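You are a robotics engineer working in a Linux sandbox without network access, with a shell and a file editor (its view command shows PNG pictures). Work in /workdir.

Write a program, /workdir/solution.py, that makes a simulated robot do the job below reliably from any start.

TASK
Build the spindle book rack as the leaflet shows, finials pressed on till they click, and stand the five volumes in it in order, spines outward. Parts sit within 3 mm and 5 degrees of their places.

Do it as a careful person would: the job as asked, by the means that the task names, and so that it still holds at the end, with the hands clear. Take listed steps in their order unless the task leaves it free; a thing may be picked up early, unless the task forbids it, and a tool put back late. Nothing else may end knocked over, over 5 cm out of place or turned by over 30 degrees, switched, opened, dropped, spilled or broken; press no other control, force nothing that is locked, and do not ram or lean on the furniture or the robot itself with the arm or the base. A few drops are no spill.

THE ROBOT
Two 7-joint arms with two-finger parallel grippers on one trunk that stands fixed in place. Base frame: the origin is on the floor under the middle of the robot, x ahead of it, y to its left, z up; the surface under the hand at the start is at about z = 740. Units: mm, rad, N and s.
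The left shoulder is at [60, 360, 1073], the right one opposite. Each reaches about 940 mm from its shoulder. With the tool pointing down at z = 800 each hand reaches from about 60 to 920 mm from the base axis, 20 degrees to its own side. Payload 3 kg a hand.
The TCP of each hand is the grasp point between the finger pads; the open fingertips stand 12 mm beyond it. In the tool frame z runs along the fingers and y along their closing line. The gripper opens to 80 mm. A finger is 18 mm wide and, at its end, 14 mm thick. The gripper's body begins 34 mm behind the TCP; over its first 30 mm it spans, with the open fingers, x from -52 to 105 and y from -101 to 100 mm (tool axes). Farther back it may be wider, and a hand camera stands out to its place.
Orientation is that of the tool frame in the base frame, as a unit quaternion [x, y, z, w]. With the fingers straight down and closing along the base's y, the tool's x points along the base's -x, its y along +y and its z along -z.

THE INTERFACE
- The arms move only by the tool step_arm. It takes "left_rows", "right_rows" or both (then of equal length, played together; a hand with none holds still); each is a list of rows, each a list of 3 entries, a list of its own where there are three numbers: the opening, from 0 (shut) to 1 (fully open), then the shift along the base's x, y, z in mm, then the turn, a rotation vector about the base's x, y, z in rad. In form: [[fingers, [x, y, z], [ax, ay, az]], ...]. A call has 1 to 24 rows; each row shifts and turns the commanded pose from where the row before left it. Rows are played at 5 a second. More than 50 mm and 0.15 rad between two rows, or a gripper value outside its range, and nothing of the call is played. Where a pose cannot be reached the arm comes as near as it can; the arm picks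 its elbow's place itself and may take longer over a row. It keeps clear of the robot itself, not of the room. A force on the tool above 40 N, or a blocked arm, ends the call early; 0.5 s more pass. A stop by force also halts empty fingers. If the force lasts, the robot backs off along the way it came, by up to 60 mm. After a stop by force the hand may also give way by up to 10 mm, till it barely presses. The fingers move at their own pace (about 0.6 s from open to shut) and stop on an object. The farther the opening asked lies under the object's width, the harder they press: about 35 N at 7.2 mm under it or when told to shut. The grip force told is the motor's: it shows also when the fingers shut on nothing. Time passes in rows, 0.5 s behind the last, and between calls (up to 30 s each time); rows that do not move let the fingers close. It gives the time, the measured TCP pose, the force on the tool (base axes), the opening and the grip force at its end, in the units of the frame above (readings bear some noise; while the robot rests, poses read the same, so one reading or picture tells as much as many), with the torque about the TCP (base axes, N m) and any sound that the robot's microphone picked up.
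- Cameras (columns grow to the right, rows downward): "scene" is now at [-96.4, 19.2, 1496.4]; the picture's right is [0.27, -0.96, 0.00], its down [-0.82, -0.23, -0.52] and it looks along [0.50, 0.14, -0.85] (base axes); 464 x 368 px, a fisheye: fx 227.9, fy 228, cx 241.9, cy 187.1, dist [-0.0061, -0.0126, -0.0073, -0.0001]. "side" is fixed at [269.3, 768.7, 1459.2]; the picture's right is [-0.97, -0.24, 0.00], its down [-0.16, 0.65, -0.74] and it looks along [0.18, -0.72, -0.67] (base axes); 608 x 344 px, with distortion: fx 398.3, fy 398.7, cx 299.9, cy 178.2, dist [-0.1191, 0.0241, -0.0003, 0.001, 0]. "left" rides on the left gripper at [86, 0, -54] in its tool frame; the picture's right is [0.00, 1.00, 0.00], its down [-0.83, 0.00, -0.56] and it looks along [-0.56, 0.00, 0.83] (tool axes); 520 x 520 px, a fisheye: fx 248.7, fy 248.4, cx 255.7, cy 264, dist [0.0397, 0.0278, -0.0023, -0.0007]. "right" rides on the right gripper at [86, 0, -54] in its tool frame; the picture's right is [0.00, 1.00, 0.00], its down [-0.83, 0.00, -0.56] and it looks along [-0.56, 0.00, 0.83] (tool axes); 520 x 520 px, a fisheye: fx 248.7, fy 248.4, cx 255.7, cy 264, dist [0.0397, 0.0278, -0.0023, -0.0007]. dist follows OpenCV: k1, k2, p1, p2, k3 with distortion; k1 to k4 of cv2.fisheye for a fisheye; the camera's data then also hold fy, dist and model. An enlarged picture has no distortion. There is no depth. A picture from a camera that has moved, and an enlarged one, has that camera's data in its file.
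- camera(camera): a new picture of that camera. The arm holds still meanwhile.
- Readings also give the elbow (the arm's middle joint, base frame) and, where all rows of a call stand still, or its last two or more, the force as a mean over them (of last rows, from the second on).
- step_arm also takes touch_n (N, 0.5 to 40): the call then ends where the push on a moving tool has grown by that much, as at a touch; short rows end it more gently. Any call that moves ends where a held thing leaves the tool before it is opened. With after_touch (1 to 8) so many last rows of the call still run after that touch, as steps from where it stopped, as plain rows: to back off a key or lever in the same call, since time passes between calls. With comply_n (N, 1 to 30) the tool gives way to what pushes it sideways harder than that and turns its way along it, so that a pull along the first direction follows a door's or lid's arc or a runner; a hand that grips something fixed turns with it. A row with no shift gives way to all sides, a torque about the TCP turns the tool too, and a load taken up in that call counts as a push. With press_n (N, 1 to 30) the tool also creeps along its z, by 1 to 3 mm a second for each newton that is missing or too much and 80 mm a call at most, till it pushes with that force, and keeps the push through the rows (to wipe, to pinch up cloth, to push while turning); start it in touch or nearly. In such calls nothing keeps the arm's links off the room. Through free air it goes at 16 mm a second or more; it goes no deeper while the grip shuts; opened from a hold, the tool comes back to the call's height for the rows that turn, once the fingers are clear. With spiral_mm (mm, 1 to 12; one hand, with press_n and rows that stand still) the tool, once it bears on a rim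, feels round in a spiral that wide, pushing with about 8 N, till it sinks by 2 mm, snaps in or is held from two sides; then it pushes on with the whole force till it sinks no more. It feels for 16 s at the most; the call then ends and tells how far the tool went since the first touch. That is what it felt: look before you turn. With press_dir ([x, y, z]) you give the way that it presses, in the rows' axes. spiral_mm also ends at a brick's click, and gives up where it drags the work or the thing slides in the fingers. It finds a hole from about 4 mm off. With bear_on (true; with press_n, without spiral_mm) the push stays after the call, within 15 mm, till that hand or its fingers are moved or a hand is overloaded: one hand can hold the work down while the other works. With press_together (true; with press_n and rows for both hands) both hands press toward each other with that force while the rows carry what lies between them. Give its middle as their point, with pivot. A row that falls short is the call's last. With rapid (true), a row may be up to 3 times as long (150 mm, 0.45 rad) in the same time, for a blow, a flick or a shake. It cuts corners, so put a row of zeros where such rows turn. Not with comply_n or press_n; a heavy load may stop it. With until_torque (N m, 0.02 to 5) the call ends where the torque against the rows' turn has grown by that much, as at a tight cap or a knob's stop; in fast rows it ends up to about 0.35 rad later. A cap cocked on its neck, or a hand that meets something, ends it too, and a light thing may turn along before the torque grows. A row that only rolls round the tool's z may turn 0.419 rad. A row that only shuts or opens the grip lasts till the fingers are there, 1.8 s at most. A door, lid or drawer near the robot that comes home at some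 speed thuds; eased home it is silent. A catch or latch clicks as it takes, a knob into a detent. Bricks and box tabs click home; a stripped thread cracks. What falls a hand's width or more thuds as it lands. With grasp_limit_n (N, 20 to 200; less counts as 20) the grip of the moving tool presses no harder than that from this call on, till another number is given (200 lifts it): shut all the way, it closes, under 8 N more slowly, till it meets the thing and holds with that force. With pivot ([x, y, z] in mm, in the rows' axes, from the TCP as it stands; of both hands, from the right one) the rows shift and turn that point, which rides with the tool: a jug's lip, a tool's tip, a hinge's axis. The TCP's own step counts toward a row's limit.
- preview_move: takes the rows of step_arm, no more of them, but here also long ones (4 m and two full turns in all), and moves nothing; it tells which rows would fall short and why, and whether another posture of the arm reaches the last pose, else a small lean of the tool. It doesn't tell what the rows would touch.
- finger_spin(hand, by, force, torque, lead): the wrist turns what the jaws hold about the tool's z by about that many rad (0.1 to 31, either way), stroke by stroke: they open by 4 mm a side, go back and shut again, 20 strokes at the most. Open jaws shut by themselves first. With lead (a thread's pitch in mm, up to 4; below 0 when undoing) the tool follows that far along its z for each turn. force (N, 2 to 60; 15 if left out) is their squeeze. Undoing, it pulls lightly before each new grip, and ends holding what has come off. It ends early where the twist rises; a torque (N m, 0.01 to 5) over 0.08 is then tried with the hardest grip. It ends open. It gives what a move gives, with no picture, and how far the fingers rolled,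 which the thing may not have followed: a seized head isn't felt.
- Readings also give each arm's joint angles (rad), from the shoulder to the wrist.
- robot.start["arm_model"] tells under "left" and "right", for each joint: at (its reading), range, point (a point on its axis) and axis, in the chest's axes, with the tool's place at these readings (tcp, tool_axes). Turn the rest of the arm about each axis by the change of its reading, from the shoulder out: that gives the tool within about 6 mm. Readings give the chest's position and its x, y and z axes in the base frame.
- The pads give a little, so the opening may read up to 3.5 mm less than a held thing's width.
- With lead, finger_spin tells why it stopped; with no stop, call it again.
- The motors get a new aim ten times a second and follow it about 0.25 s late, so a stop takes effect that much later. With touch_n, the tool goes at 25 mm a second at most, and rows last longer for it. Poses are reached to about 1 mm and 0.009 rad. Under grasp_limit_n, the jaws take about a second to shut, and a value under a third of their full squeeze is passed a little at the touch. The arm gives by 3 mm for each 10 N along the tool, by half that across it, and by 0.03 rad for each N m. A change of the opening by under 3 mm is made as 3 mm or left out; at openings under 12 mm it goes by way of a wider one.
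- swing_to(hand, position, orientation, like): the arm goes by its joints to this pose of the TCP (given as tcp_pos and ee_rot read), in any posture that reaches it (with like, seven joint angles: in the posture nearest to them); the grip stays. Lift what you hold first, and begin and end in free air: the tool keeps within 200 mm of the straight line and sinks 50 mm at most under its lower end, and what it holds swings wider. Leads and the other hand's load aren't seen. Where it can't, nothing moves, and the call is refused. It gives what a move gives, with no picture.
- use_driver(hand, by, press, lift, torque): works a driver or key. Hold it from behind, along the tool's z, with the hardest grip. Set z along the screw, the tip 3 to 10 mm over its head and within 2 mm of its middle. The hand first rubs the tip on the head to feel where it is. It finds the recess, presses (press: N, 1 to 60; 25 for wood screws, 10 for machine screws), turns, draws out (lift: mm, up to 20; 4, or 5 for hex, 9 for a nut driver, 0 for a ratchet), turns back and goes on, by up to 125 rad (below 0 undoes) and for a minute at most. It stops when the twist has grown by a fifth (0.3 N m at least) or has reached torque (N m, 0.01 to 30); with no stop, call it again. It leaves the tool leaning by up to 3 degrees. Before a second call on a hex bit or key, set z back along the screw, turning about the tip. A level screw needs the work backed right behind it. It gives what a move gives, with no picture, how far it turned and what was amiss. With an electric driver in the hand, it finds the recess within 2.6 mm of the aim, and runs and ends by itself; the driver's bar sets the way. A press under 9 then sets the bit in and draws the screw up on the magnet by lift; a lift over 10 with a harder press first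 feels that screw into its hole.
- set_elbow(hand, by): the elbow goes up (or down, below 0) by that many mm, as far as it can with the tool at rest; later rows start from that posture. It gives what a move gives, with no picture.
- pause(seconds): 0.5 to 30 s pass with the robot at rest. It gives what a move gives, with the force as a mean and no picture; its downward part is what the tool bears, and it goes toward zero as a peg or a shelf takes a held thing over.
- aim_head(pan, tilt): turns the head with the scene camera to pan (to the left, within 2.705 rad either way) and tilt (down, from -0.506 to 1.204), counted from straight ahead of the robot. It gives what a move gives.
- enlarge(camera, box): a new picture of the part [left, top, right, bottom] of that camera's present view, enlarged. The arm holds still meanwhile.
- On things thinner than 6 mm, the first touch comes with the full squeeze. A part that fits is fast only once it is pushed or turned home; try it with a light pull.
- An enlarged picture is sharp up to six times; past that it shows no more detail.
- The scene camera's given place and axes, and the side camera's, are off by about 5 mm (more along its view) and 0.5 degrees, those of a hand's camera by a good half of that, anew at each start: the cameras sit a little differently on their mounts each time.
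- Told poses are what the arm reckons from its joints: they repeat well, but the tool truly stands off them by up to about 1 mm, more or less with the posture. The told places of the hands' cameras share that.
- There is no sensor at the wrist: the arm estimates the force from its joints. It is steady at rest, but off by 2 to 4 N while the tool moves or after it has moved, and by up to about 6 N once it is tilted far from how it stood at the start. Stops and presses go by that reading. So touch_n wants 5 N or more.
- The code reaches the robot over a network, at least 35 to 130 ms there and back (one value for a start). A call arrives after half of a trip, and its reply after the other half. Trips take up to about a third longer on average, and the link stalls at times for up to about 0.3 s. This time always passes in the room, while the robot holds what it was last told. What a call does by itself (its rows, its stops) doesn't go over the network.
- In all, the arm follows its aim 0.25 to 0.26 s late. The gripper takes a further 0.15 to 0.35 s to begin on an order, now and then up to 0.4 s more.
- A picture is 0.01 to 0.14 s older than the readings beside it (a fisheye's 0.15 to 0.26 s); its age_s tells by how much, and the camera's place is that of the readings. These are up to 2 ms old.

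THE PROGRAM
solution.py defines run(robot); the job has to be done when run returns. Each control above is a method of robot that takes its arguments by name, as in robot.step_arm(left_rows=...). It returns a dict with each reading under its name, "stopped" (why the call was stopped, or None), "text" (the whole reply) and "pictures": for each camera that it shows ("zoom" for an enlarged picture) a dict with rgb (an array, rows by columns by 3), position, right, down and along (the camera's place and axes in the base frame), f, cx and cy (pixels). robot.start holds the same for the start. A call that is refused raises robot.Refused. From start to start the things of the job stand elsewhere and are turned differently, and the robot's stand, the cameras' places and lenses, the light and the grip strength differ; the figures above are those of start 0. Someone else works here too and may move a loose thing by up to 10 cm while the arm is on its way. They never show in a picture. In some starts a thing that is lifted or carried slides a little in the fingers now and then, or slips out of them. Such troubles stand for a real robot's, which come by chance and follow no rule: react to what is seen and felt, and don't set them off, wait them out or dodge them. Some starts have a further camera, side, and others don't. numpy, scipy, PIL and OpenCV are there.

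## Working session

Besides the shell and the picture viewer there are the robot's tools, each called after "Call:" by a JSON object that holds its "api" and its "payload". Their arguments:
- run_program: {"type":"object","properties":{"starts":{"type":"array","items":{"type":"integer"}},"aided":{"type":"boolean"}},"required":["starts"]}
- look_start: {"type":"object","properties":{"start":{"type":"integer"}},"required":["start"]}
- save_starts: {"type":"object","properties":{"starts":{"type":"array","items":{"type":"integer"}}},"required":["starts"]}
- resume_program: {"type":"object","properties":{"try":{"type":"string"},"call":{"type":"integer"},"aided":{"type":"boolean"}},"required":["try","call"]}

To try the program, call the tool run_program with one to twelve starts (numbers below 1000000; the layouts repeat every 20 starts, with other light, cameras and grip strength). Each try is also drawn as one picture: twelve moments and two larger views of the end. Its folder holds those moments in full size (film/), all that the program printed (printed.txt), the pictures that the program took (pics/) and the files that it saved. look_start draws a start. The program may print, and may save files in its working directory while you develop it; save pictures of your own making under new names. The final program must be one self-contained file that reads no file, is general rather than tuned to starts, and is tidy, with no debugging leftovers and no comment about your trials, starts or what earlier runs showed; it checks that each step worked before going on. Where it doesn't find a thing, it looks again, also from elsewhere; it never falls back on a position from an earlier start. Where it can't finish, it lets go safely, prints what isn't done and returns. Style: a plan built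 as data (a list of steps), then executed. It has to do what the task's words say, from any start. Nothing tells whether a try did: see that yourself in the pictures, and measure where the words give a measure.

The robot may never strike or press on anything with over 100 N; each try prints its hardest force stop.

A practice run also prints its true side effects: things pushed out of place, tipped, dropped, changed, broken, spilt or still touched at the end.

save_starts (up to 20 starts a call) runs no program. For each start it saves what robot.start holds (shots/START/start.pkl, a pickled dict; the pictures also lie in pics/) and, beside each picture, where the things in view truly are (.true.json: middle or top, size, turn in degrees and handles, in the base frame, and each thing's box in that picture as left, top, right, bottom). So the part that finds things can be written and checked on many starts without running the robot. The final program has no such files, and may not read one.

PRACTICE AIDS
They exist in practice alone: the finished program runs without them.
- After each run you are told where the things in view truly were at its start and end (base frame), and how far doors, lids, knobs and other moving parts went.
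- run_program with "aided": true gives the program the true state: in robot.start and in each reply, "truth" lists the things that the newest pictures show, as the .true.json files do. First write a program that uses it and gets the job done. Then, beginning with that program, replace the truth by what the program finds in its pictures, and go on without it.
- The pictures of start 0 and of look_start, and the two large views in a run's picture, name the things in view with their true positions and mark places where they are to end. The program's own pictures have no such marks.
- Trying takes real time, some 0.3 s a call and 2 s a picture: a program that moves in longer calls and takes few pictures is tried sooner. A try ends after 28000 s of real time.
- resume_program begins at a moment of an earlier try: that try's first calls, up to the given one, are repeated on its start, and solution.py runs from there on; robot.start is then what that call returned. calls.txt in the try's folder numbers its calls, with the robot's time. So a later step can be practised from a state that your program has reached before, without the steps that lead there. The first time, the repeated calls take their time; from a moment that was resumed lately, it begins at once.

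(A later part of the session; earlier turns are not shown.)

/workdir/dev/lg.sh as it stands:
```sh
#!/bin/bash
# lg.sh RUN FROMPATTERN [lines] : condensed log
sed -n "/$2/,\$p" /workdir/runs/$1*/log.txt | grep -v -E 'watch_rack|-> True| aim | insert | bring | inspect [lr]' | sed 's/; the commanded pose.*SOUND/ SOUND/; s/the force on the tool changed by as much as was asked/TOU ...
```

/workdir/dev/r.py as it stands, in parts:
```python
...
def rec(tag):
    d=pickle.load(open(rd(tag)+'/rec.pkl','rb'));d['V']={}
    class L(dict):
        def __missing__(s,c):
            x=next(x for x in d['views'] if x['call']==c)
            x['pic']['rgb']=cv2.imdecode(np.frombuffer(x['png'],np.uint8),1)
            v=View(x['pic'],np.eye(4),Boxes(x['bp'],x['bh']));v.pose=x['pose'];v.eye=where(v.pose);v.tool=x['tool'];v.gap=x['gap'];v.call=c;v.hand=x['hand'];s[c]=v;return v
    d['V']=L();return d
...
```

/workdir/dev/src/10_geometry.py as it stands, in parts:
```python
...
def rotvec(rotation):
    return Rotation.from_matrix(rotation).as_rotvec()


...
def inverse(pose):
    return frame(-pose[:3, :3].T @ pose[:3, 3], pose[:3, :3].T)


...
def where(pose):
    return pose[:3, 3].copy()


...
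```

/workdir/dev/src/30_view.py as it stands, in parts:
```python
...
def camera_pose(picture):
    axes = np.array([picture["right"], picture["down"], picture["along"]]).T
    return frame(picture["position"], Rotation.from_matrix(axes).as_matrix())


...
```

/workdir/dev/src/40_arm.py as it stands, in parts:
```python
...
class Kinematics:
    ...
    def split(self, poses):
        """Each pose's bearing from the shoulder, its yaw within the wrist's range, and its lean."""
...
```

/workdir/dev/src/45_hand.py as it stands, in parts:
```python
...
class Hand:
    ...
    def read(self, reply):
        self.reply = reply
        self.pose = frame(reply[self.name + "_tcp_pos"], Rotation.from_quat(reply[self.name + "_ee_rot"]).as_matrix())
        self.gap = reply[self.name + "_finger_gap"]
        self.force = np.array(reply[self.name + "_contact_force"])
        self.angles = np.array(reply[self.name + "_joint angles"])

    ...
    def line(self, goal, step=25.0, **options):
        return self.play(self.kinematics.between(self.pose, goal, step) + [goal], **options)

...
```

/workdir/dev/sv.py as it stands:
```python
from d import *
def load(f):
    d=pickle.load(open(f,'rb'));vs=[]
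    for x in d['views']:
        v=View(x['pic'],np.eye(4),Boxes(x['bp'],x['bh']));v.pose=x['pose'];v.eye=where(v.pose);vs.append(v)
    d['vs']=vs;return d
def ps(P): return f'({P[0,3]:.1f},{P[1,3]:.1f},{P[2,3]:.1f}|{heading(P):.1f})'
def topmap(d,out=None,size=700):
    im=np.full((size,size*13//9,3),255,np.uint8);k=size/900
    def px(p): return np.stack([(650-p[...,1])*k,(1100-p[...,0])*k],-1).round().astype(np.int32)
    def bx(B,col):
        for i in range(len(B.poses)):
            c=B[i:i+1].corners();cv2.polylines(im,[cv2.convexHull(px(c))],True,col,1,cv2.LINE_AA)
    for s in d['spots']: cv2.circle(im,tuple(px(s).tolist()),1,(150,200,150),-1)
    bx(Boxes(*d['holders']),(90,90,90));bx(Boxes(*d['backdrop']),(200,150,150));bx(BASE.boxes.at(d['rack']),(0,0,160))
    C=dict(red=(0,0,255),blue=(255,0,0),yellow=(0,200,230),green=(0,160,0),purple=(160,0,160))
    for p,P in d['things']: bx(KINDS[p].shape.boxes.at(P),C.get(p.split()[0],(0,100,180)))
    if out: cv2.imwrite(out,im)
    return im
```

View /workdir/runs/037_start100/film.png

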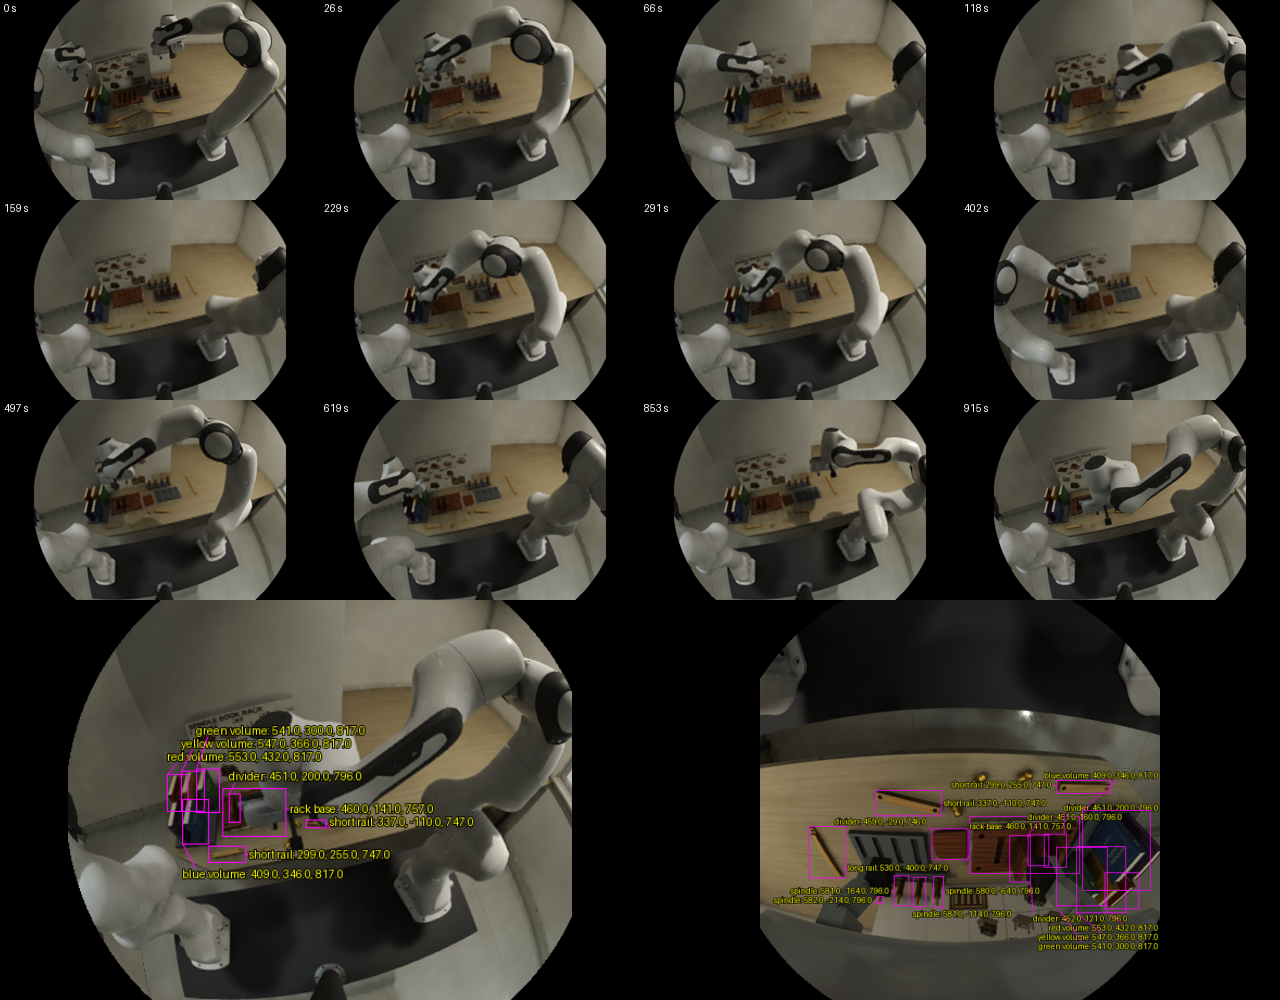

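```bash
cd /workdir; dev/lg.sh 037_start101 '#331 install' 75 210
```

```text
#331 install back rail
 #331 grasp long rail(351.3,42.1,740.0|93.0) Way[right c4.6 [351.0, 42.0, 754.0] yaw93 lean[0.0, 0.0] rel0.0]
  resting @341 s0.80 d[0.3, -2.0, 0.8] r[0.0, 0.0, -0.1]
  -> None gap16.9 
   load @349 s0.76 d[0.4, -1.2, -0.7] r[-0.1, -0.4, 0.4] T[-1.0, 0.4, 0.6] y-0 t0
   re_rack @349 s0.68 d[-0.8, -0.3, 0.3] r[0.0, 0.0, -0.3] T[-1.8, 0.9, 0.3] y-0 t0
  -> Way[right c3.3 [456.0, 22.0, 858.0] yaw87 lean[0.0, 0.0] rel12]  
  load @352 s0.70 d[0.3, 0.2, -0.2] r[0.1, -0.1, -0.0] T[-1.4, 0.6, 0.2] y-0 t0
  re_rack @352 s0.73 d[0.1, 0.6, 0.1] r[0.0, 0.0, 0.1] T[-1.2, 0.7, 0.2] y-0 t0
  load @355 s0.72 d[0.0, -0.2, 0.4] r[0.0, -0.0, -0.0] T[-1.6, 0.7, 0.2] y0 t1
  re_rack @355 s0.72 d[0.1, -0.2, -0.0] r[0.0, 0.0, -0.0] T[-1.4, 0.6, 0.3] y-0 t0
  re_rack @361 s0.70 d[0.1, -0.0, -0.1] r[0.0, 0.0, -0.1] T[-1.4, 0.6, 0.3] y-0 t0
  inspect @361 s0.78 d[1.4, -0.4, 5.1] r[2.5, 1.7, -0.0] T[-0.5, 0.9, 0.3] y-0 t0
  -> (1.4,-0.4,5.1|0.0)  
 #361 press back rail
   re_rack @371 s0.60 d[0.9, 0.6, 0.3] r[0.0, 0.0, 0.1] T[-0.9, -0.3, -0.0] y-0 t0
   re_rack @373 s0.61 d[0.1, -0.1, 0.1] r[0.0, 0.0, -0.0] T[-1.0, -0.4, -0.1] y-0 t0
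   inspect @373 s0.66 d[-0.6, -1.0, 3.2] r[-6.8, -0.5, 0.1] T[-0.1, 0.0, -0.1] y-0 t0
   -> (-0.6,-1.0,3.2|0.1)  
   #375 step_arm {'touch_n': 12} STOP stopped in row 15 (left hand): TOUCH SOUND None 
   re_rack @378 s0.63 d[0.2, 0.1, -0.1] r[0.0, 0.0, 0.1] T[-1.0, -0.6, -0.0] y-0 t0
   inspect @378 s0.66 d[-0.2, -1.4, 2.9] r[-7.3, -0.1, -0.2] T[-0.1, -0.1, -0.0] y-0 t0
   -> (-0.2,-1.4,2.9|-0.2)  
  -> (-0.2,-1.4,2.9|-0.2)  
 !! the back rail does not sit right
#378 recover
#379 install back rail
 #379 grasp long rail(456.5,21.8,834.9|86.3) Way[right c6.1 [455.0, 22.0, 850.0] yaw85 lean[-7.0, 15.0] rel0.0]
  resting @389 s0.66 d[0.4, -1.6, 0.8] r[-0.0, 0.0, -0.3]
  -> None gap16.9 
   load @396 s0.76 d[-1.0, -1.2, -0.8] r[0.0, 0.1, -0.4] T[-1.0, 0.2, -2.2] y-0 t1
   re_rack @396 s0.72 d[-1.7, -0.8, 0.1] r[0.0, 0.0, -0.1] T[-1.7, 1.1, -0.1] y-0 t0
  -> Way[right c2.7 [455.0, 22.0, 853.0] yaw86 lean[0.0, 15.0] rel6]  
  load @399 s0.75 d[0.2, -0.1, -0.3] r[0.1, -0.1, -0.0] T[-1.7, 0.2, -0.7] y0 t1
  re_rack @399 s0.70 d[0.3, 0.2, 0.2] r[0.0, 0.0, 0.0] T[-1.5, 0.8, -0.4] y-0 t0
  load @402 s0.78 d[-0.0, 0.1, -0.2] r[0.1, -0.1, 0.0] T[-1.8, 0.1, -0.9] y-0 t1
  re_rack @402 s0.70 d[0.2, 0.0, 0.2] r[0.0, 0.0, -0.0] T[-1.4, 0.6, -0.5] y-0 t0
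  re_rack @408 s0.71 d[-0.1, 0.0, 0.0] r[0.0, 0.0, 0.0] T[-1.4, 0.7, -0.6] y-0 t0
  inspect @408 s0.77 d[2.3, -0.3, 6.6] r[2.1, 1.2, -0.1] T[-0.5, 1.1, -0.6] y-0 t0
  -> (2.3,-0.3,6.6|-0.1)  
 #408 press back rail
   re_rack @418 s0.59 d[1.0, 0.8, -0.3] r[0.0, 0.0, 0.2] T[-0.6, -0.4, -0.3] y-0 t0
   re_rack @420 s0.60 d[0.0, -0.3, -0.3] r[0.0, 0.0, -0.1] T[-0.9, -0.3, 0.0] y-0 t0
   inspect @420 s0.60 d[-0.7, 0.2, 0.0] r[0.1, 0.1, -0.2] T[-0.0, 0.2, 0.0] y-0 t0
   -> (-0.7,0.2,0.0|-0.2)  
   #422 step_arm {'touch_n': 12} STOP stopped in row 14 (left hand): TOUCH SOUND None 
   re_rack @425 s0.60 d[0.0, -0.1, -0.2] r[0.0, 0.0, -0.1] T[-0.9, -0.2, 0.2] y-0 t0
   inspect @425 s0.59 d[-0.7, 0.2, 0.1] r[0.1, 0.1, -0.2] T[-0.1, 0.2, 0.2] y-0 t0
   -> (-0.7,0.2,0.1|-0.2)  
  -> (-0.7,0.2,0.1|-0.2)  
#425 install left rail
 #425 grasp short rail(287.4,-11.5,740.0|76.5) Way[left c3.6 [287.0, -12.0, 754.0] yaw-104 lean[0.0, 0.0] rel0.0]
  resting @431 s0.89 d[-0.5, -2.1, -0.0] r[0.0, 0.0, 0.2]
  -> None gap16.9 
   load @439 s0.78 d[1.8, 0.1, -0.6] r[0.0, 0.1, -0.2] T[0.4, -0.2, 0.7] y-0 t1
   re_rack @439 s0.59 d[0.2, 2.1, -0.6] r[0.0, 0.0, -0.0] T[1.1, -0.5, 0.8] y-0 t0
  -> Way[left c2.0 [505.0, -83.0, 848.0] yaw-4 lean[-0.0, 0.0] rel1]  
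  load @442 s0.78 d[-0.1, -0.2, 0.2] r[0.0, 0.1, 0.0] T[0.3, 0.5, 0.3] y-0 t0
  re_rack @442 s0.58 d[-0.8, -0.0, 0.6] r[0.0, 0.0, 0.3] T[0.8, -0.5, 0.2] y-1 t0
  load @445 s0.78 d[-0.2, 0.2, -0.0] r[0.0, -0.0, -0.0] T[-0.0, 0.3, 0.9] y-0 t0
  re_rack @445 s0.58 d[-0.2, 0.1, 0.1] r[0.0, 0.0, -0.1] T[0.6, -0.4, 0.1] y-0 t0
  re_rack @451 s0.59 d[-0.2, -0.1, 0.0] r[0.0, 0.0, 0.1] T[0.5, -0.5, 0.1] y-1 t0
  inspect @451 s0.62 d[0.2, 0.3, 0.4] r[0.1, 0.1, -0.2] T[0.6, -0.2, 0.1] y-1 t0
  -> (0.2,0.3,0.4|-0.2)  
#451 install right rail
 #451 grasp short rail(321.4,-291.0,740.0|-94.1) Way[left c9.9 [321.0, -291.0, 754.0] yaw-94 lean[0.0, 0.0] rel0.0]
  resting @457 s0.88 d[0.2, 1.9, -0.1] r[0.0, 0.0, 0.3]
  -> None gap17.1 
   load @465 s0.21 d[-0.0, -0.0, 0.0] r[0.0, -0.0, 0.0] T[1.6, 0.1, 1.2] y-0 t1
   re_rack @465 s0.60 d[-3.2, -2.2, -0.6] r[0.0, 0.0, 0.1] T[-1.4, 2.9, 0.7] y-1 t0
  -> Way[left c7.7 [515.0, 120.0, 858.0] yaw-183 lean[-0.0, 0.0] rel11]  
  load @468 s0.16 d[0.0, 0.0, 0.0] r[-0.0, -0.0, -0.0] T[1.5, -0.1, 0.5] y0 t1
  re_rack @468 s0.57 d[-0.0, -0.2, 0.3] r[0.0, 0.0, -0.1] T[-1.4, 2.7, 0.4] y-1 t0
  load @471 s0.17 d[-0.0, -0.0, 0.0] r[0.0, -0.0, 0.0] T[1.3, 0.0, 1.0] y1 t1
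  re_rack @471 s0.56 d[-0.1, -0.4, 0.1] r[0.0, 0.0, -0.0] T[-1.4, 2.3, 0.3] y-1 t0
```

```bash
cd /workdir; grep -h OFF runs/037_start10*/log.txt | cut -c1-260 | head; head -c 1500 runs/037_start101/calls.txt; sed -n 705,730p runs/037_start101/calls.txt | cut -c1-250
```

```text
   #635 OFF left d[6.7, -2.1, 8.1] r[0.2, 0.4, -0.2] q [-0.47, 0.92, 1.19, 2.18, -0.32, 0.55, -1.36] plan [0.68, 0.35, 0.02, 2.11, 0.98, 0.83, -2.21] time_s: 852.0 left_tcp_pos: [451.3, -73.6, 894.4] left_ee_rot: [0.834, 0.442, -0.281, 0.171] left_contact_forc
   #693 OFF right d[7.7, -0.7, 9.7] r[0.1, 0.7, -0.1] q [0.58, 0.42, 0.18, 2.13, -1.42, 0.08, 1.39] plan [1.24, 0.4, -0.35, 2.31, 0.0, -0.13, 0.23] time_s: 950.6 left_tcp_pos: [171.3, 717.9, 1018.4] left_ee_rot: [-0.592, 0.806, 0.003, -0.001] left_contact_forc
   #110 OFF left d[4.4, -0.5, 1.0] r[-0.1, 0.5, 0.0] q [0.46, 0.92, -0.17, 1.61, -0.09, 0.2, 0.46] plan [0.34, 0.91, -0.07, 1.59, -0.36, 0.22, 0.64] time_s: 170.6 left_tcp_pos: [779.1, 134.8, 781.9] left_ee_rot: [0.002, 0.976, -0.002, 0.218] left_contact_force
   #111 OFF left d[5.4, -0.8, 3.4] r[-0.1, 0.5, 0.1] q [0.46, 0.72, -0.17, 1.7, -0.09, 0.33, 0.43] plan [0.33, 0.7, -0.03, 1.68, -0.31, 0.35, 0.57] time_s: 173.1 left_tcp_pos: [775.7, 134.0, 876.5] left_ee_rot: [0.003, 0.977, -0.001, 0.214] left_contact_force:
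   #511 OFF left d[7.4, 1.1, 8.6] r[-0.3, 0.4, 0.1] q [1.26, 1.12, -1.13, 1.85, 1.12, 0.47, 0.19] plan [0.23, 0.54, -0.05, 1.87, -0.96, 0.39, 1.55] time_s: 753.8 left_tcp_pos: [748.8, 233.0, 894.8] left_ee_rot: [-0.248, 0.924, 0.056, 0.286] left_contact_force:
   #557 OFF right d[7.5, 0.1, 8.4] r[-0.0, 0.7, 0.1] q [0.51, 0.78, 0.01, 1.67, 0.01, -0.02, -0.01] plan [0.51, 0.76, 0.01, 1.68, 0.01, -0.02, -0.01] time_s: 830.4 left_tcp_pos: [160.0, 719.6, 1019.4] left_ee_rot: [-0.611, 0.792, 0.003, -0.001] left_contact_fo
   #609 OFF right d[8.8, -0.5, 8.3] r[0.1, 0.9, -0.1] q [0.76, 0.88, 0.03, 1.47, -0.14, 0.11, 0.12] plan [0.8, 0.86, -0.0, 1.48, -0.02, 0.1, 0.03] time_s: 912.5 left_tcp_pos: [160.0, 719.6, 1019.4] left_ee_rot: [-0.611, 0.792, 0.003, -0.001] left_contact_force
   #664 OFF right d[7.5, -0.1, 10.7] r[-0.1, 0.7, 0.2] q [0.34, 0.56, 0.26, 2.0, 0.01, 0.11, -0.26] plan [0.57, 0.52, 0.06, 1.98, 0.45, 0.14, -0.59] time_s: 1000.7 left_tcp_pos: [160.0, 719.6, 1019.4] left_ee_rot: [-0.611, 0.792, 0.003, -0.001] left_contact_fo
   #90 OFF left d[4.9, -0.7, 2.3] r[-0.1, 0.6, 0.0] q [0.37, 0.7, 0.09, 1.93, -0.35, 0.36, 0.71] plan [0.49, 0.69, -0.02, 1.94, -0.18, 0.34, 0.6] time_s: 132.8 left_tcp_pos: [633.4, 69.5, 775.8] left_ee_rot: [0.02, 0.996, -0.002, 0.089] left_contact_force: [3.
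   #493 OFF right d[7.8, 0.0, 7.9] r[0.2, 1.0, -0.2] q [0.71, 0.72, -0.01, 1.79, -0.5, -0.1, 0.5] plan [0.77, 0.69, 0.0, 1.83, 0.0, -0.12, 0.05] time_s: 719.0 left_tcp_pos: [160.3, 720.0, 1019.8] left_ee_rot: [-0.607, 0.794, -0.002, -0.002] left_contact_force:
1 0.1 s preview_move
2 5.4 s step_arm
3 5.5 s preview_move
4 8.4 s step_arm
5 9.5 s pause
6 9.5 s camera
7 11.3 s step_arm
8 11.4 s preview_move
9 13.5 s step_arm
10 14.6 s pause
11 14.6 s enlarge
12 15.7 s pause
13 15.7 s enlarge
14 17.1 s step_arm
15 17.2 s preview_move
16 19.5 s step_arm
17 20.6 s pause
18 20.6 s enlarge
19 21.7 s pause
20 21.7 s enlarge
21 23.6 s step_arm
22 25.8 s step_arm
23 26.8 s pause
24 26.9 s camera
25 26.9 s preview_move
26 29.3 s step_arm
27 30.3 s pause
28 30.4 s camera
29 30.5 s preview_move
30 33.2 s step_arm
31 34.3 s pause
32 34.3 s camera
33 34.4 s preview_move
34 37.2 s step_arm
35 38.2 s pause
36 38.3 s camera
37 38.4 s preview_move
38 40.5 s step_arm
39 41.6 s pause
40 41.6 s camera
41 41.7 s preview_move
42 45.0 s step_arm
43 46.1 s pause
44 46.1 s camera
45 46.9 s step_arm
46 47.0 s preview_move
47 53.1 s step_arm
48 54.8 s step_arm
49 54.8 s preview_move
50 60.2 s step_arm
51 61.4 s step_arm
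52 62.4 s pause
53 62.5 s enlarge
54 63.5 s pause
55 63.6 s enlarge
56 64.9 s step_arm
57 65.0 s preview_move
58 67.3 s step_arm
59 68.4 s pause
60 68.5 s enlarge
61 69.5 s pause
62 69.6 s enlarge
63 71.3 s step_arm
64 73.4 s step_arm
65 74.4 s pause
66 74.5 s camera
67 74.5 s preview_move
68 76.9 s step_arm
69 77.9 s pause
70 78.0 s camera
71 78.1 s preview_move
72 80.8 s step_arm
73 81.9 s pause
74 81.9 s camera
75 82.0 s preview_move
76 85.0 s step_arm
77 86.0 s pause
78 86.1 s camera
79 109.0 s step_arm
80 109.1 s preview_move
81 114.4 s step_705 970.7 s pause
706 970.8 s enlarge
707 971.9 s step_arm
708 976.0 s step_arm
709 977.1 s step_arm
710 978.1 s pause
711 978.2 s enlarge
712 981.4 s step_arm
713 981.5 s preview_move
714 981.5 s preview_move
715 981.6 s preview_move
716 981.6 s preview_move
717 981.7 s preview_move
718 981.8 s preview_move
719 981.8 s preview_move
720 981.9 s preview_move
721 982.0 s preview_move
722 982.0 s preview_move
723 982.1 s preview_move
724 982.2 s preview_move
725 982.2 s preview_move
726 982.3 s preview_move
727 982.4 s preview_move
728 982.4 s preview_move
729 983.4 s step_arm
730 985.9 s step_arm
```

```bash
cd /workdir; dev/lg.sh 037_start101 '#451 install' 120 230 | grep -v -E 're_rack|load @' | head -70; ls runs/037_start101 runs/037_start101/pics | head -20
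```

```text
#451 install right rail
 #451 grasp short rail(321.4,-291.0,740.0|-94.1) Way[left c9.9 [321.0, -291.0, 754.0] yaw-94 lean[0.0, 0.0] rel0.0]
  resting @457 s0.88 d[0.2, 1.9, -0.1] r[0.0, 0.0, 0.3]
  -> None gap17.1 
  -> Way[left c7.7 [515.0, 120.0, 858.0] yaw-183 lean[-0.0, 0.0] rel11]  
   #473 step_arm {'touch_n': 14} STOP stopped in row 4 (left hand): TOUCH SOUND None 
  -> False F[-2.0, 0.6, 1.2] gap16.9 
  -> Way[left c7.9 [517.0, 117.0, 858.0] yaw-183 lean[-0.0, 0.0] rel11]  
   #489 step_arm {'touch_n': 14} STOP stopped in row 4 (left hand): TOUCH SOUND None 
  -> False F[-2.5, 1.1, 2.9] gap16.9 
  -> Way[left c7.8 [517.0, 117.0, 858.0] yaw-183 lean[-0.0, 0.0] rel11]  
   #501 step_arm {'touch_n': 14} STOP stopped in row 3 (left hand): TOUCH SOUND None 
  -> False F[-2.2, 0.0, 2.3] gap16.9 
 #502 set_down Way[left c0.0 [323.0, -292.0, 755.0] yaw-94 lean[-0.0, 0.0] rel0.0]
   #506 step_arm {'touch_n': 6} STOP stopped in row 8 (left hand): TOUCH SOUND None 
  resting @510 s0.88 d[-1.1, 0.9, 0.2] r[0.0, 0.0, 0.3]
 !! the right rail does not go in
#510 recover
#510 install right rail
 #510 grasp short rail(324.2,-290.3,740.0|-93.6) Way[left c10.0 [324.0, -290.0, 755.0] yaw-94 lean[0.0, 0.0] rel0.0]
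  resting @514 s0.89 d[-0.1, 0.1, -0.0] r[0.0, 0.0, -0.0]
  -> None gap16.9 
  -> Way[left c8.1 [518.0, 117.0, 857.0] yaw-184 lean[-0.0, -0.0] rel11]  
   #530 step_arm {'touch_n': 14} STOP stopped in row 4 (left hand): TOUCH SOUND None 
  -> False F[-3.8, -1.9, 1.5] gap16.9 
  -> Way[left c8.1 [518.0, 117.0, 857.0] yaw-184 lean[-0.0, -0.0] rel11]  
   #542 step_arm {'touch_n': 14} STOP stopped in row 3 (left hand): TOUCH SOUND None 
  -> False F[-4.4, -0.1, 1.8] gap16.9 
  -> Way[left c8.2 [517.0, 117.0, 857.0] yaw-184 lean[-0.0, -0.0] rel11]  
   #554 step_arm {'touch_n': 14} STOP stopped in row 3 (left hand): TOUCH SOUND None 
  -> False F[-4.7, 0.5, 3.2] gap16.9 
 #555 set_down Way[left c0.0 [325.0, -290.0, 755.0] yaw-94 lean[-0.0, -0.0] rel0.0]
   #559 step_arm {'touch_n': 6} STOP stopped in row 8 (left hand): TOUCH SOUND None 
  resting @563 s0.88 d[-0.5, 2.3, 0.0] r[0.0, 0.0, 0.2]
 !! the right rail does not go in
#563 recover
#563 install right rail
 #563 grasp short rail(326.7,-289.8,740.0|-93.4) Way[left c10.1 [327.0, -290.0, 755.0] yaw-93 lean[0.0, 0.0] rel0.0]
  resting @567 s0.89 d[0.1, -0.2, -0.1] r[0.0, 0.0, 0.1]
  -> None gap17.2 
  -> Way[left c8.6 [518.0, 117.0, 857.0] yaw-183 lean[0.0, 0.0] rel11]  
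  -> False F[-4.2, 1.3, 7.7] gap17.2 
  -> Way[left c8.9 [516.0, 118.0, 857.0] yaw-182 lean[-0.0, 0.0] rel11]  
  inspect @602 s0.62 d[0.2, 0.2, -0.1] r[-0.0, 0.2, -0.6] T[-0.5, 3.7, 0.7] y-0 t0
  -> (0.2,0.2,-0.1|-0.6)  
#602 install back left finial
 #602 grasp finial(369.9,-128.9,749.0|-90.7) Way[left c6.3 [370.0, -149.0, 756.0] yaw-91 lean[-0.0, 48.0] rel0.0]
  resting @608 s0.74 d[0.0, 0.6, 0.9] r[-6.9, 0.0, 0.4]
  -> None gap18.0 
  -> Way[left c4.8 [452.0, -77.0, 866.0] yaw-124 lean[-0.0, -39.0] rel0]  
  ure_pin @627 s0.81 d[1.1, -0.9, 0.6] r[0.0, 0.0, 0.0]
  ure_pin @630 s0.80 d[-0.0, 0.0, 0.0] r[0.0, 0.0, 0.0]
 #630 push_on left Way[left c4.8 [452.0, -77.0, 866.0] yaw-124 lean[-0.0, -39.0] rel0]
   #633 step_arm {'touch_n': 28} STOP None SOUND snap heard: snap
   #635 OFF left d[6.7, -2.1, 8.1] r[0.2, 0.4, -0.2] q [-0.47, 0.92, 1.19, 2.18, -0.32, 0.55, -1.36] plan [0.68, 0.35, 0.02, 2.11, 0.98, 0.83, -2.21] time_s: 852.0 left_tcp_pos: [451.3, -73.6, 894.4] left_ee_rot: [0.834, 0.442, -0
  inspect @637 s0.84 d[-0.9, 0.5, -0.1] r[0.0, -0.1, 0.0]
  -> (-0.9,0.5,-0.1|0.0)  
#637 install back right finial
 #637 detour finial(456.5,-364.8,749.0|-171.7) back right finial
  -> (Way[right c3.7 [437.0, -368.0, 756.0] yaw8 lean[-0.0, 22.0] rel0.0],Way[right c2.9 [285.0, 23.0, 756.0] yaw-30 lean[-0.0, 22.0] rel0.0])  
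runs/037_start101:
calls.txt
film
film.png
log.txt
pics
printed.txt
rec.pkl
solution.py

runs/037_start101/pics:
000_left.json
000_left.png
000_right.json
000_right.png
000_scene.json
000_scene.png
000_side.json
000_side.png
007_right.json
```

```bash
cd /workdir; python3 dev/r.py 037_start101 457 465 468 361 373 389
```

```text
(no output)
```

View /workdir/tmp/o.png

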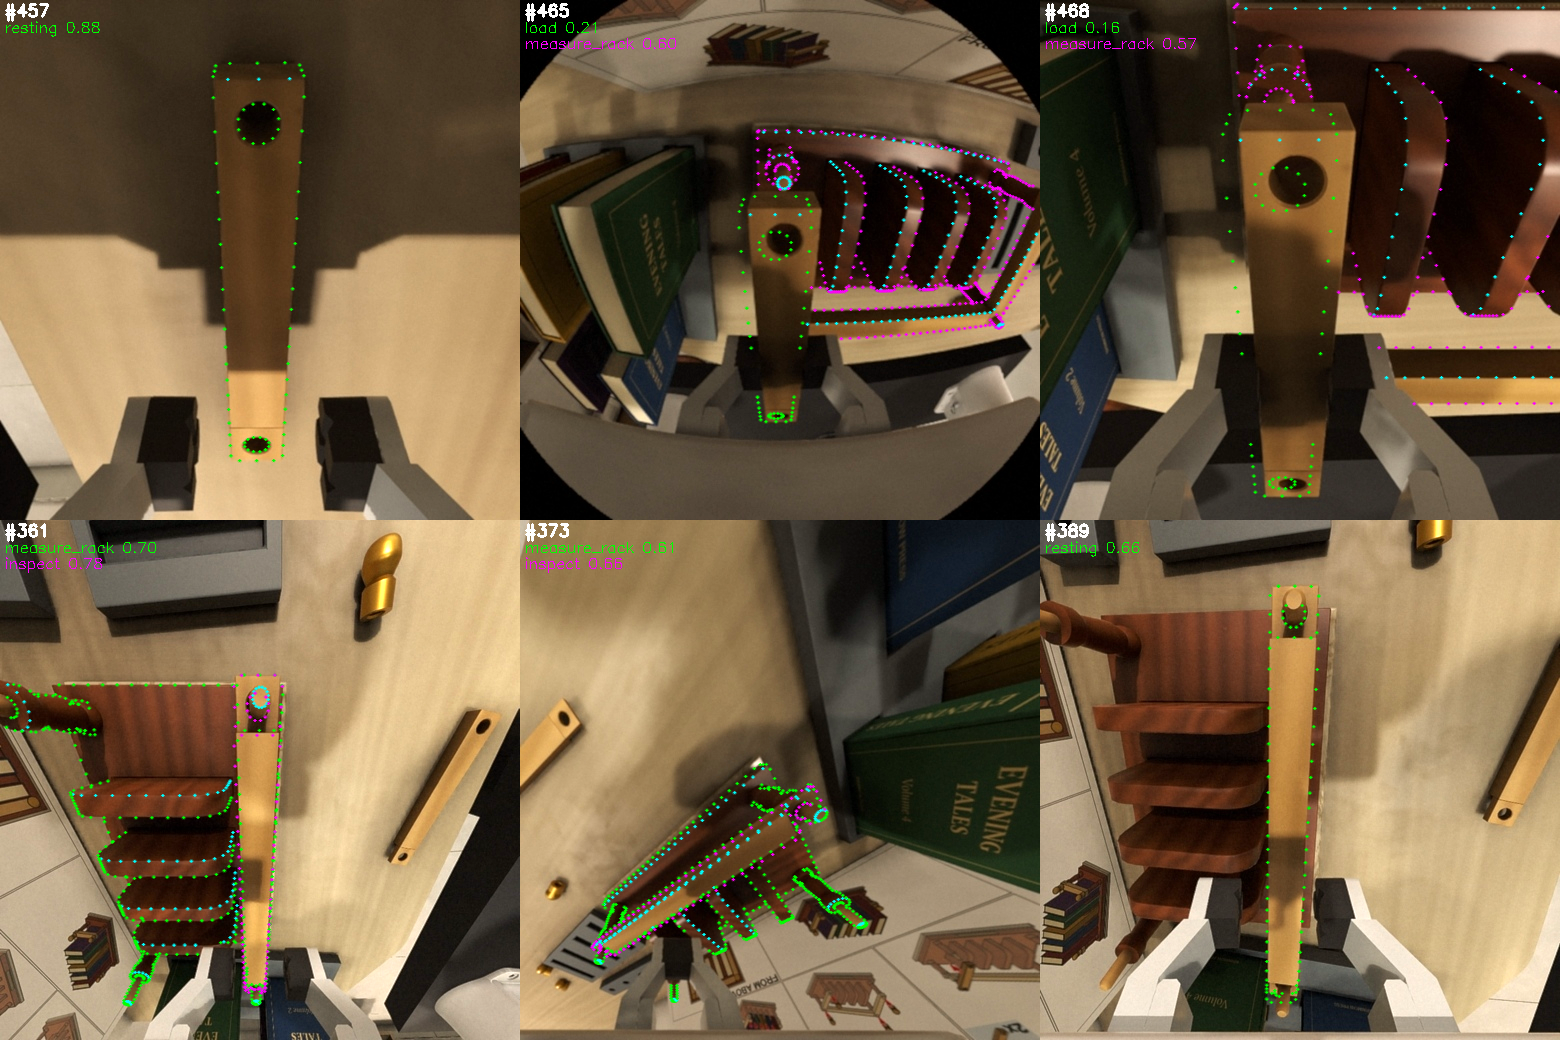

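```bash
cd /workdir; ls runs/037_start101/pics | grep left | grep png | tr '\n' ' '; python3 - <<'EOF'
import cv2,numpy as np,glob,json
fs=sorted(glob.glob('/workdir/runs/037_start101/pics/*_left.png'))
ims=[]
for f in fs:
    n=int(f.split('/')[-1][:3])
    if n>250:
        im=cv2.imread(f)[300:480,130:390].copy();cv2.putText(im,str(n),(4,16),0,.6,(255,255,255),2);cv2.line(im,(126,0),(126,180),(0,255,0),1);ims.append(im)
ims=ims[:24]
while len(ims)%6:ims.append(ims[0]*0)
cv2.imwrite('/workdir/tmp/o.png',np.vstack([np.hstack(ims[i:i+6]) for i in range(0,len(ims),6)]))
EOF
```

```text
000_left.png 078_left.png 082_left.png 087_left.png 092_left.png 356_left.png 413_left.png 462_left.png 484_left.png 511_left.png 523_left.png 540_left.png 570_left.png 582_left.png 595_left.png 625_left.png 637_left.png 668_left.png 758_left.png 
```

View /workdir/tmp/o.png

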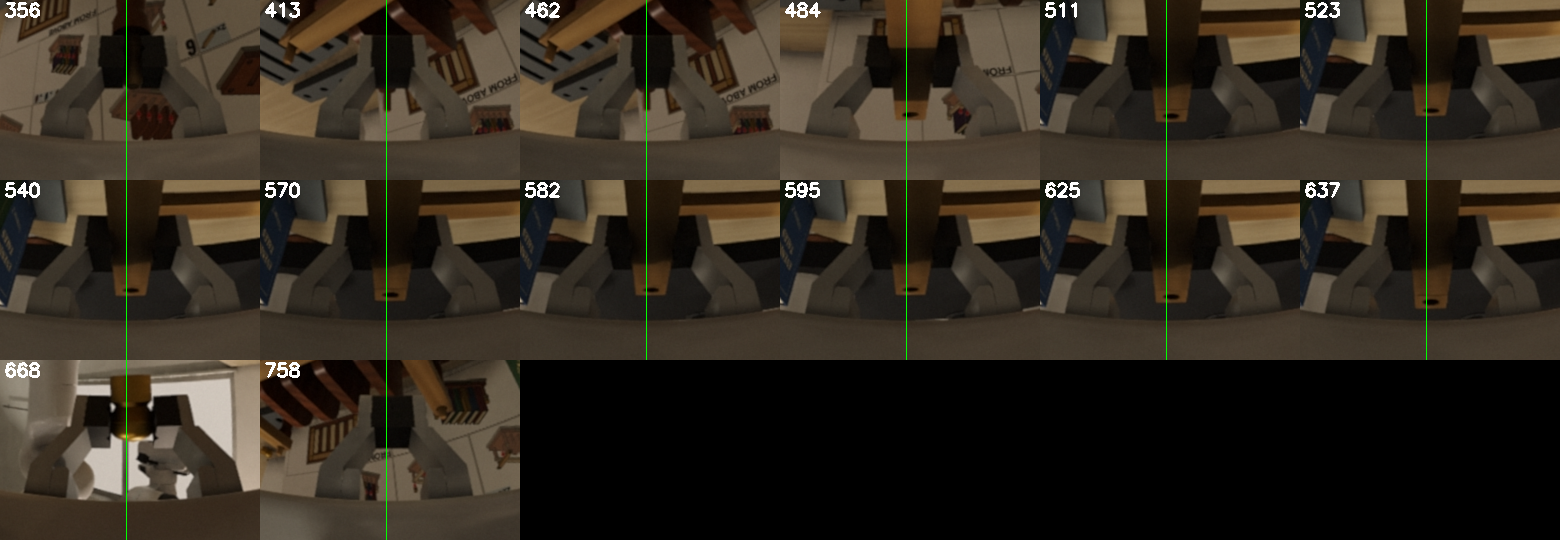

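```bash
cd /workdir/dev; cat > /tmp/a.py <<'EOF'
from r import *
d=rec('037_start101')
for h in('left','right'):
  ref=None
  for v in d['views']:
    if v['hand']!=h:continue
    M=inverse(v['tool'])@camera_pose(v['pic'])
    if ref is None:ref=M
    if v['pic'].get('model')=='fisheye' and v['call']>100 or 450<v['call']<470: print(h,v['call'],v['pic'].get('model'),(where(M)-where(ref)).round(2),np.degrees(rotvec(ref[:3,:3].T@M[:3,:3])).round(2),v['pic'].get('age_s'), where(inverse(v['tool'])@v['pose']).round(2))
EOF
tail -12 r.py; python3 -c "exec(open('/tmp/a.py').read())" | head -40
```

```text
    W.things=[Thing(p,P,None if k is None else SEATS[k]) for p,P,k in s['things']]
    for h,x in zip(hands,s['hands']): h.correction=x['correction']
    return W,hands
def wmap(W,size=500): return topmap(dict(spots=W.spots,holders=(W.holders.boxes.poses,W.holders.boxes.halves),backdrop=(W.backdrop.poses,W.backdrop.halves),rack=W.rack,things=[(t.part,t.pose) for t in W.things]),size=size)
if __name__=='__main__':
    ims=[]
    for a in sys.argv[1:]:
        if '_' in a: d=rec(a)
        elif a.startswith('map'): ims.append(cv2.resize(wmap(mkworld(d,int(a[3:] or -1))[0],720),(520,360),interpolation=cv2.INTER_AREA))
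        elif a.endswith('n'): ims.append(overlay(d,int(a[:-1]),dots=False))
        else: ims.append(overlay(d,int(a)))
    mont(ims,'/workdir/tmp/o.png',min(len(ims),3))
left 317 fisheye [-1.11 -0.06  0.06] [-0.08  0.02 -0.13] 0.176 [ 88.84  -2.54 -55.22]
left 371 fisheye [-1.59  0.11  0.06] [-0.05 -0.04 -0.07] 0.19 [ 88.37  -2.36 -55.23]
left 418 fisheye [-0.97 -0.01  0.15] [-0.09  0.04 -0.1 ] 0.187 [ 88.99  -2.48 -55.13]
left 439 fisheye [-0.14 -0.08  0.14] [-0.01  0.01 -0.02] 0.199 [ 89.82  -2.55 -55.15]
left 451 None [-0.56  0.14 -0.05] [ 0.01 -0.04 -0.07] 0.179 [ 89.39  -2.33 -55.34]
left 457 None [-1.92  1.39  0.28] [-0.07  0.03 -0.1 ] 0.187 [ 88.04  -1.09 -55.01]
left 465 fisheye [-0.43  2.72  0.1 ] [-0.01  0.08 -0.01] 0.196 [ 89.53   0.24 -55.19]
left 468 None [-0.56  3.04  0.1 ] [-0.01  0.05  0.02] 0.191 [ 89.39   0.56 -55.19]
left 477 fisheye [-0.57  2.99  0.08] [-0.02  0.1  -0.04] 0.177 [ 89.38   0.51 -55.2 ]
left 493 fisheye [-0.81  3.08 -0.1 ] [-0.02  0.03 -0.06] 0.195 [ 89.14   0.61 -55.38]
left 522 fisheye [-0.69  2.82 -0.16] [-0.01  0.    0.03] 0.189 [ 89.27   0.35 -55.45]
left 534 fisheye [-0.6   2.77  0.05] [-0.06  0.04 -0.06] 0.177 [ 89.35   0.29 -55.23]
left 546 fisheye [-0.59  2.84  0.2 ] [-0.04  0.06 -0.05] 0.193 [ 89.37   0.37 -55.08]
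left 575 fisheye [-0.52  2.8  -0.02] [-0.01  0.09  0.01] 0.187 [ 89.44   0.33 -55.3 ]
left 587 fisheye [-0.62  3.07 -0.14] [ 0.04  0.   -0.05] 0.198 [ 89.33   0.6  -55.43]
left 617 fisheye [-1.8   2.2   0.68] [ 0.03 -0.07 -0.02] 0.199 [ 88.16  -0.27 -54.61]
left 704 fisheye [-1.11  0.19  0.32] [-0.02  0.01 -0.08] 0.185 [ 88.84  -2.29 -54.97]
right 123 fisheye [-0.01 -0.06 -0.09] [ 0.05  0.03 -0.01] 0.208 [ 89.05  -2.86 -54.66]
right 155 fisheye [-0.07 -0.21 -0.12] [0.03 0.03 0.  ] 0.211 [ 88.99  -3.   -54.69]
right 183 fisheye [-0.07 -0.07  0.01] [-0.04  0.02 -0.01] 0.22 [ 89.    -2.86 -54.55]
right 198 fisheye [-0.18  0.35 -0.3 ] [ 0.11 -0.03  0.02] 0.223 [ 88.88  -2.44 -54.87]
right 226 fisheye [-0.14 -0.88 -0.18] [ 0.11  0.12 -0.05] 0.219 [ 88.92  -3.68 -54.75]
right 254 fisheye [-0.34 -1.04 -0.01] [ 0.11  0.03 -0.1 ] 0.212 [ 88.72  -3.84 -54.59]
right 282 fisheye [-0.17 -0.53  0.09] [ 0.04  0.05 -0.01] 0.205 [ 88.89  -3.32 -54.48]
right 349 fisheye [ 0.05 -1.24 -0.35] [ 0.13  0.01 -0.06] 0.213 [ 89.11  -4.03 -54.93]
right 396 fisheye [-0.03 -1.09 -0.13] [0.16 0.02 0.05] 0.215 [ 89.04  -3.89 -54.7 ]
right 675 fisheye [-0.22 -0.67  0.18] [0.12 0.06 0.07] 0.205 [ 88.84  -3.46 -54.39]
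```

```bash
cd /workdir; dev/lg.sh 037_start101 '#637 install' 120 230 | grep -v -E 're_rack|load @' | head -32; cat dev/res.py; cat runs/037_start101/pics/484_left.json
```

```text
#637 install back right finial
 #637 detour finial(456.5,-364.8,749.0|-171.7) back right finial
  -> (Way[right c3.7 [437.0, -368.0, 756.0] yaw8 lean[-0.0, 22.0] rel0.0],Way[right c2.9 [285.0, 23.0, 756.0] yaw-30 lean[-0.0, 22.0] rel0.0])  
 #637 relocate finial(456.5,-364.8,749.0|-171.7) Way[right c3.7 [437.0, -368.0, 756.0] yaw8 lean[-0.0, 22.0] rel0.0] Way[right c2.9 [285.0, 23.0, 756.0] yaw-30 lean[-0.0, 22.0] rel0.0]
  #637 grasp finial(456.5,-364.8,749.0|-171.7) Way[right c3.7 [437.0, -368.0, 756.0] yaw8 lean[-0.0, 22.0] rel0.0]
   !! the left arm does not reach that far
  !! the left arm does not reach that far
 !! the left arm does not reach that far
#641 recover
#641 install back right finial
 #641 detour finial(456.5,-364.8,749.0|-171.7) back right finial
  -> (Way[right c3.7 [437.0, -368.0, 756.0] yaw8 lean[-0.0, 22.0] rel0.0],Way[right c2.9 [285.0, 23.0, 756.0] yaw-30 lean[-0.0, 22.0] rel0.0])  
 #641 relocate finial(456.5,-364.8,749.0|-171.7) Way[right c3.7 [437.0, -368.0, 756.0] yaw8 lean[-0.0, 22.0] rel0.0] Way[right c2.9 [285.0, 23.0, 756.0] yaw-30 lean[-0.0, 22.0] rel0.0]
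  #641 grasp finial(456.5,-364.8,749.0|-171.7) Way[right c3.7 [437.0, -368.0, 756.0] yaw8 lean[-0.0, 22.0] rel0.0]
   resting @647 s0.74 d[-0.0, 1.3, -0.3] r[6.3, 0.0, -0.3]
   -> None gap17.8 
  #651 set_down Way[right c2.9 [285.0, 23.0, 756.0] yaw-30 lean[-0.0, 22.0] rel0.0]
   #655 step_arm {'touch_n': 6} STOP stopped in row 8 (right hand): TOUCH SOUND None 
   resting @659 s0.72 d[0.0, -2.1, 0.5] r[-0.1, 0.0, 0.0]
 #659 grasp finial(303.3,14.8,749.0|150.1) Way[right c6.0 [286.0, 25.0, 756.0] yaw150 lean[-0.0, 54.0] rel0.0]
  resting @666 s0.80 d[-0.1, -1.2, -1.8] r[-0.2, 0.0, 0.0]
  -> None gap17.4 
  -> Way[right c4.1 [456.0, 115.0, 866.0] yaw42 lean[-0.0, -33.0] rel0]  
  ure_pin @685 s0.69 d[0.3, -0.0, 0.0] r[0.0, 0.0, 0.0]
  ure_pin @688 s0.68 d[-0.0, 0.0, 0.0] r[0.0, 0.0, 0.0]
 #688 push_on right Way[right c4.1 [456.0, 115.0, 866.0] yaw42 lean[-0.0, -33.0] rel0]
   #691 step_arm {'touch_n': 28} STOP None SOUND snap heard: snap
   #693 OFF right d[7.7, -0.7, 9.7] r[0.1, 0.7, -0.1] q [0.58, 0.42, 0.18, 2.13, -1.42, 0.08, 1.39] plan [1.24, 0.4, -0.35, 2.31, 0.0, -0.13, 0.23] time_s: 950.6 left_tcp_pos: [171.3, 717.9, 1018.4] left_ee_rot: [-0.592, 0.806, 0.
  inspect @695 s0.80 d[2.4, -2.1, -0.7] r[-0.5, 0.1, 0.0]
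  -> (2.4,-2.1,-0.7|-0.0)  
 #695 press back right finial
   inspect @706 s0.58 d[-0.2, -0.2, -0.3] r[0.0, 0.1, 0.0]
# res.py RUN STEPNAME -> dev/resume.py with the embedded state; prints the call number
import pickle,glob,sys,zlib,base64
run=sorted(glob.glob(f'/workdir/runs/{sys.argv[1]}*'))[-1];d=pickle.load(open(run+'/rec.pkl','rb'))
s=[s for n,s in d['states'] if n==sys.argv[2]][-1]
open('/workdir/dev/resume.py','w').write(f"RESUME={base64.b64encode(zlib.compress(pickle.dumps(dict(state=s,start=d['start']))))!r}\nFROM={sys.argv[2]!r}\n")
print(run.split('/')[-1],s['call'])
{"position": [418.3, -78.6, 963.8], "right": [0.0644, 0.9979, -0.0037], "down": [0.8243, -0.0511, 0.5638], "along": [0.5625, -0.0394, -0.8259], "f": 248.7, "cx": 255.7, "cy": 264.0, "fy": 248.4, "dist": [0.0397, 0.0278, -0.0023, -0.0007], "model": "fisheye", "age_s": 0.199}
```

```bash
cd /workdir; cat > solution.py <<'EOF'
def run(robot):
    def show(tag,r):
        print(tag,r['time_s'],'L',r['left_tcp_pos'],r['left_joint angles'],r['left_elbow'],'R',r['right_tcp_pos'],r['right_joint angles'],r['right_elbow'], r.get('stopped'))
    show('0',robot.start)
    for h in('left','right','left'):
        r=robot.set_elbow(hand=h,by=400);show(h,r);print(r['text'][-200:] if 'elbow' in r['text'][-200:] else '')
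EOF
```

```text
(no output)
```

Call:
{"api": "resume_program", "payload": {"try": "037_start101", "call": 712}}

```text
start 101: the program ran to its end; ended at 986 s after 3 calls; force stops 0; side effects: none; picture: runs/038_start101/film.png
truly, at the start (base frame, mm): rack base middle [510.0, 18.0, 757.0], turned 86.0 degrees; spindle middle [595.0, -164.0, 796.0], turned -4.0 degrees; spindle middle [592.0, -214.0, 796.0], turned -4.0 degrees; spindle middle [588.0, -264.0, 796.0], turned -4.0 degrees; spindle middle [585.0, -314.0, 796.0], turned -4.0 degrees; long rail middle [352.0, 43.0, 747.0], turned -87.0 degrees; short rail middle [288.0, -11.0, 747.0], turned -14.0 degrees; short rail middle [322.0, -290.0, 747.0], turned 176.0 degrees; divider middle [485.0, -163.0, 784.0], turned -90.0 degrees; divider middle [485.0, -211.0, 784.0], turned -90.0 degrees; divider middle [485.0, -259.0, 784.0], turned -90.0 degrees; divider middle [485.0, -307.0, 784.0], turned -90.0 degrees; red volume middle [553.0, 338.0, 817.0], turned -98.0 degrees; blue volume middle [405.0, 259.0, 817.0], turned -98.0 degrees; yellow volume middle [544.0, 273.0, 817.0], turned -98.0 degrees; green volume middle [535.0, 207.0, 817.0], turned -98.0 degrees
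truly, at the end (base frame, mm): rack base middle [510.0, 18.0, 757.0], turned 86.0 degrees; spindle middle [573.0, 116.0, 808.0], turned -34.0 degrees; spindle middle [560.0, -87.0, 808.0], turned 12.0 degrees; spindle middle [461.0, 124.0, 808.0], turned 41.0 degrees; spindle middle [448.0, -80.0, 808.0], turned 26.0 degrees; long rail middle [455.0, 22.0, 839.0], turned -94.0 degrees; short rail middle [504.0, -83.0, 839.0], turned 86.0 degrees; short rail middle [517.0, 120.0, 839.0], turned 86.0 degrees; divider middle [514.0, -41.0, 796.0], turned -94.0 degrees; divider middle [517.0, -2.0, 796.0], turned -94.0 degrees; divider middle [520.0, 38.0, 796.0], turned -94.0 degrees; divider middle [523.0, 77.0, 796.0], turned -94.0 degrees; red volume middle [553.0, 338.0, 817.0], turned -98.0 degrees; blue volume middle [405.0, 259.0, 817.0], turned -98.0 degrees; yellow volume middle [544.0, 273.0, 817.0], turned -98.0 degrees; green volume middle [535.0, 207.0, 817.0], turned -98.0 degrees
0 981.4 L [462.2, 124.7, 927.0] [-1.014, 1.215, 1.648, 2.389, -1.272, 1.363, 0.84] [284.9, 566.3, 1189.0] R [160.2, -719.0, 1020.2] [-0.483, -0.665, -0.796, 2.662, -0.534, 1.054, 0.438] [-99.9, -342.9, 1356.9] None
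left 983.5 L [462.1, 124.4, 926.9] [-1.094, 0.159, 1.607, 2.494, -0.258, 0.668, 0.199] [154.9, 364.0, 1386.0] R [160.2, -719.0, 1020.2] [-0.483, -0.665, -0.796, 2.662, -0.534, 1.054, 0.438] [-99.9, -342.9, 1356.9] None
96, 2.662, -0.534, 1.054, 0.438]
right_elbow: [-99.9, -342.9, 1356.9]
chest position: [0.1, -0.1, 1073.0]
chest axes: [[1.0, 0.0, 0.0], [0.0, 1.0, 0.0], [0.0, 0.0, 1.0]]
head pan, tilt: [0.024, 0.941]
right 984.8 L [462.3, 124.5, 926.8] [-1.094, 0.159, 1.607, 2.494, -0.26, 0.668, 0.199] [154.9, 364.0, 1386.0] R [160.6, -718.8, 1020.1] [-0.845, -0.525, -0.45, 2.683, -0.271, 0.96, 0.229] [-29.0, -314.0, 1384.0] None

left 985.6 L [462.2, 124.5, 926.9] [-1.094, 0.159, 1.607, 2.494, -0.26, 0.67, 0.199] [154.9, 364.0, 1386.0] R [160.3, -718.9, 1020.3] [-0.845, -0.525, -0.452, 2.683, -0.272, 0.962, 0.229] [-29.0, -314.0, 1384.0] None
52, 2.683, -0.272, 0.962, 0.229]
right_elbow: [-29.0, -314.0, 1384.0]
chest position: [0.1, -0.0, 1073.0]
chest axes: [[1.0, 0.0, 0.0], [0.0, 1.0, 0.0], [0.0, 0.0, 1.0]]
head pan, tilt: [0.024, 0.941]
```

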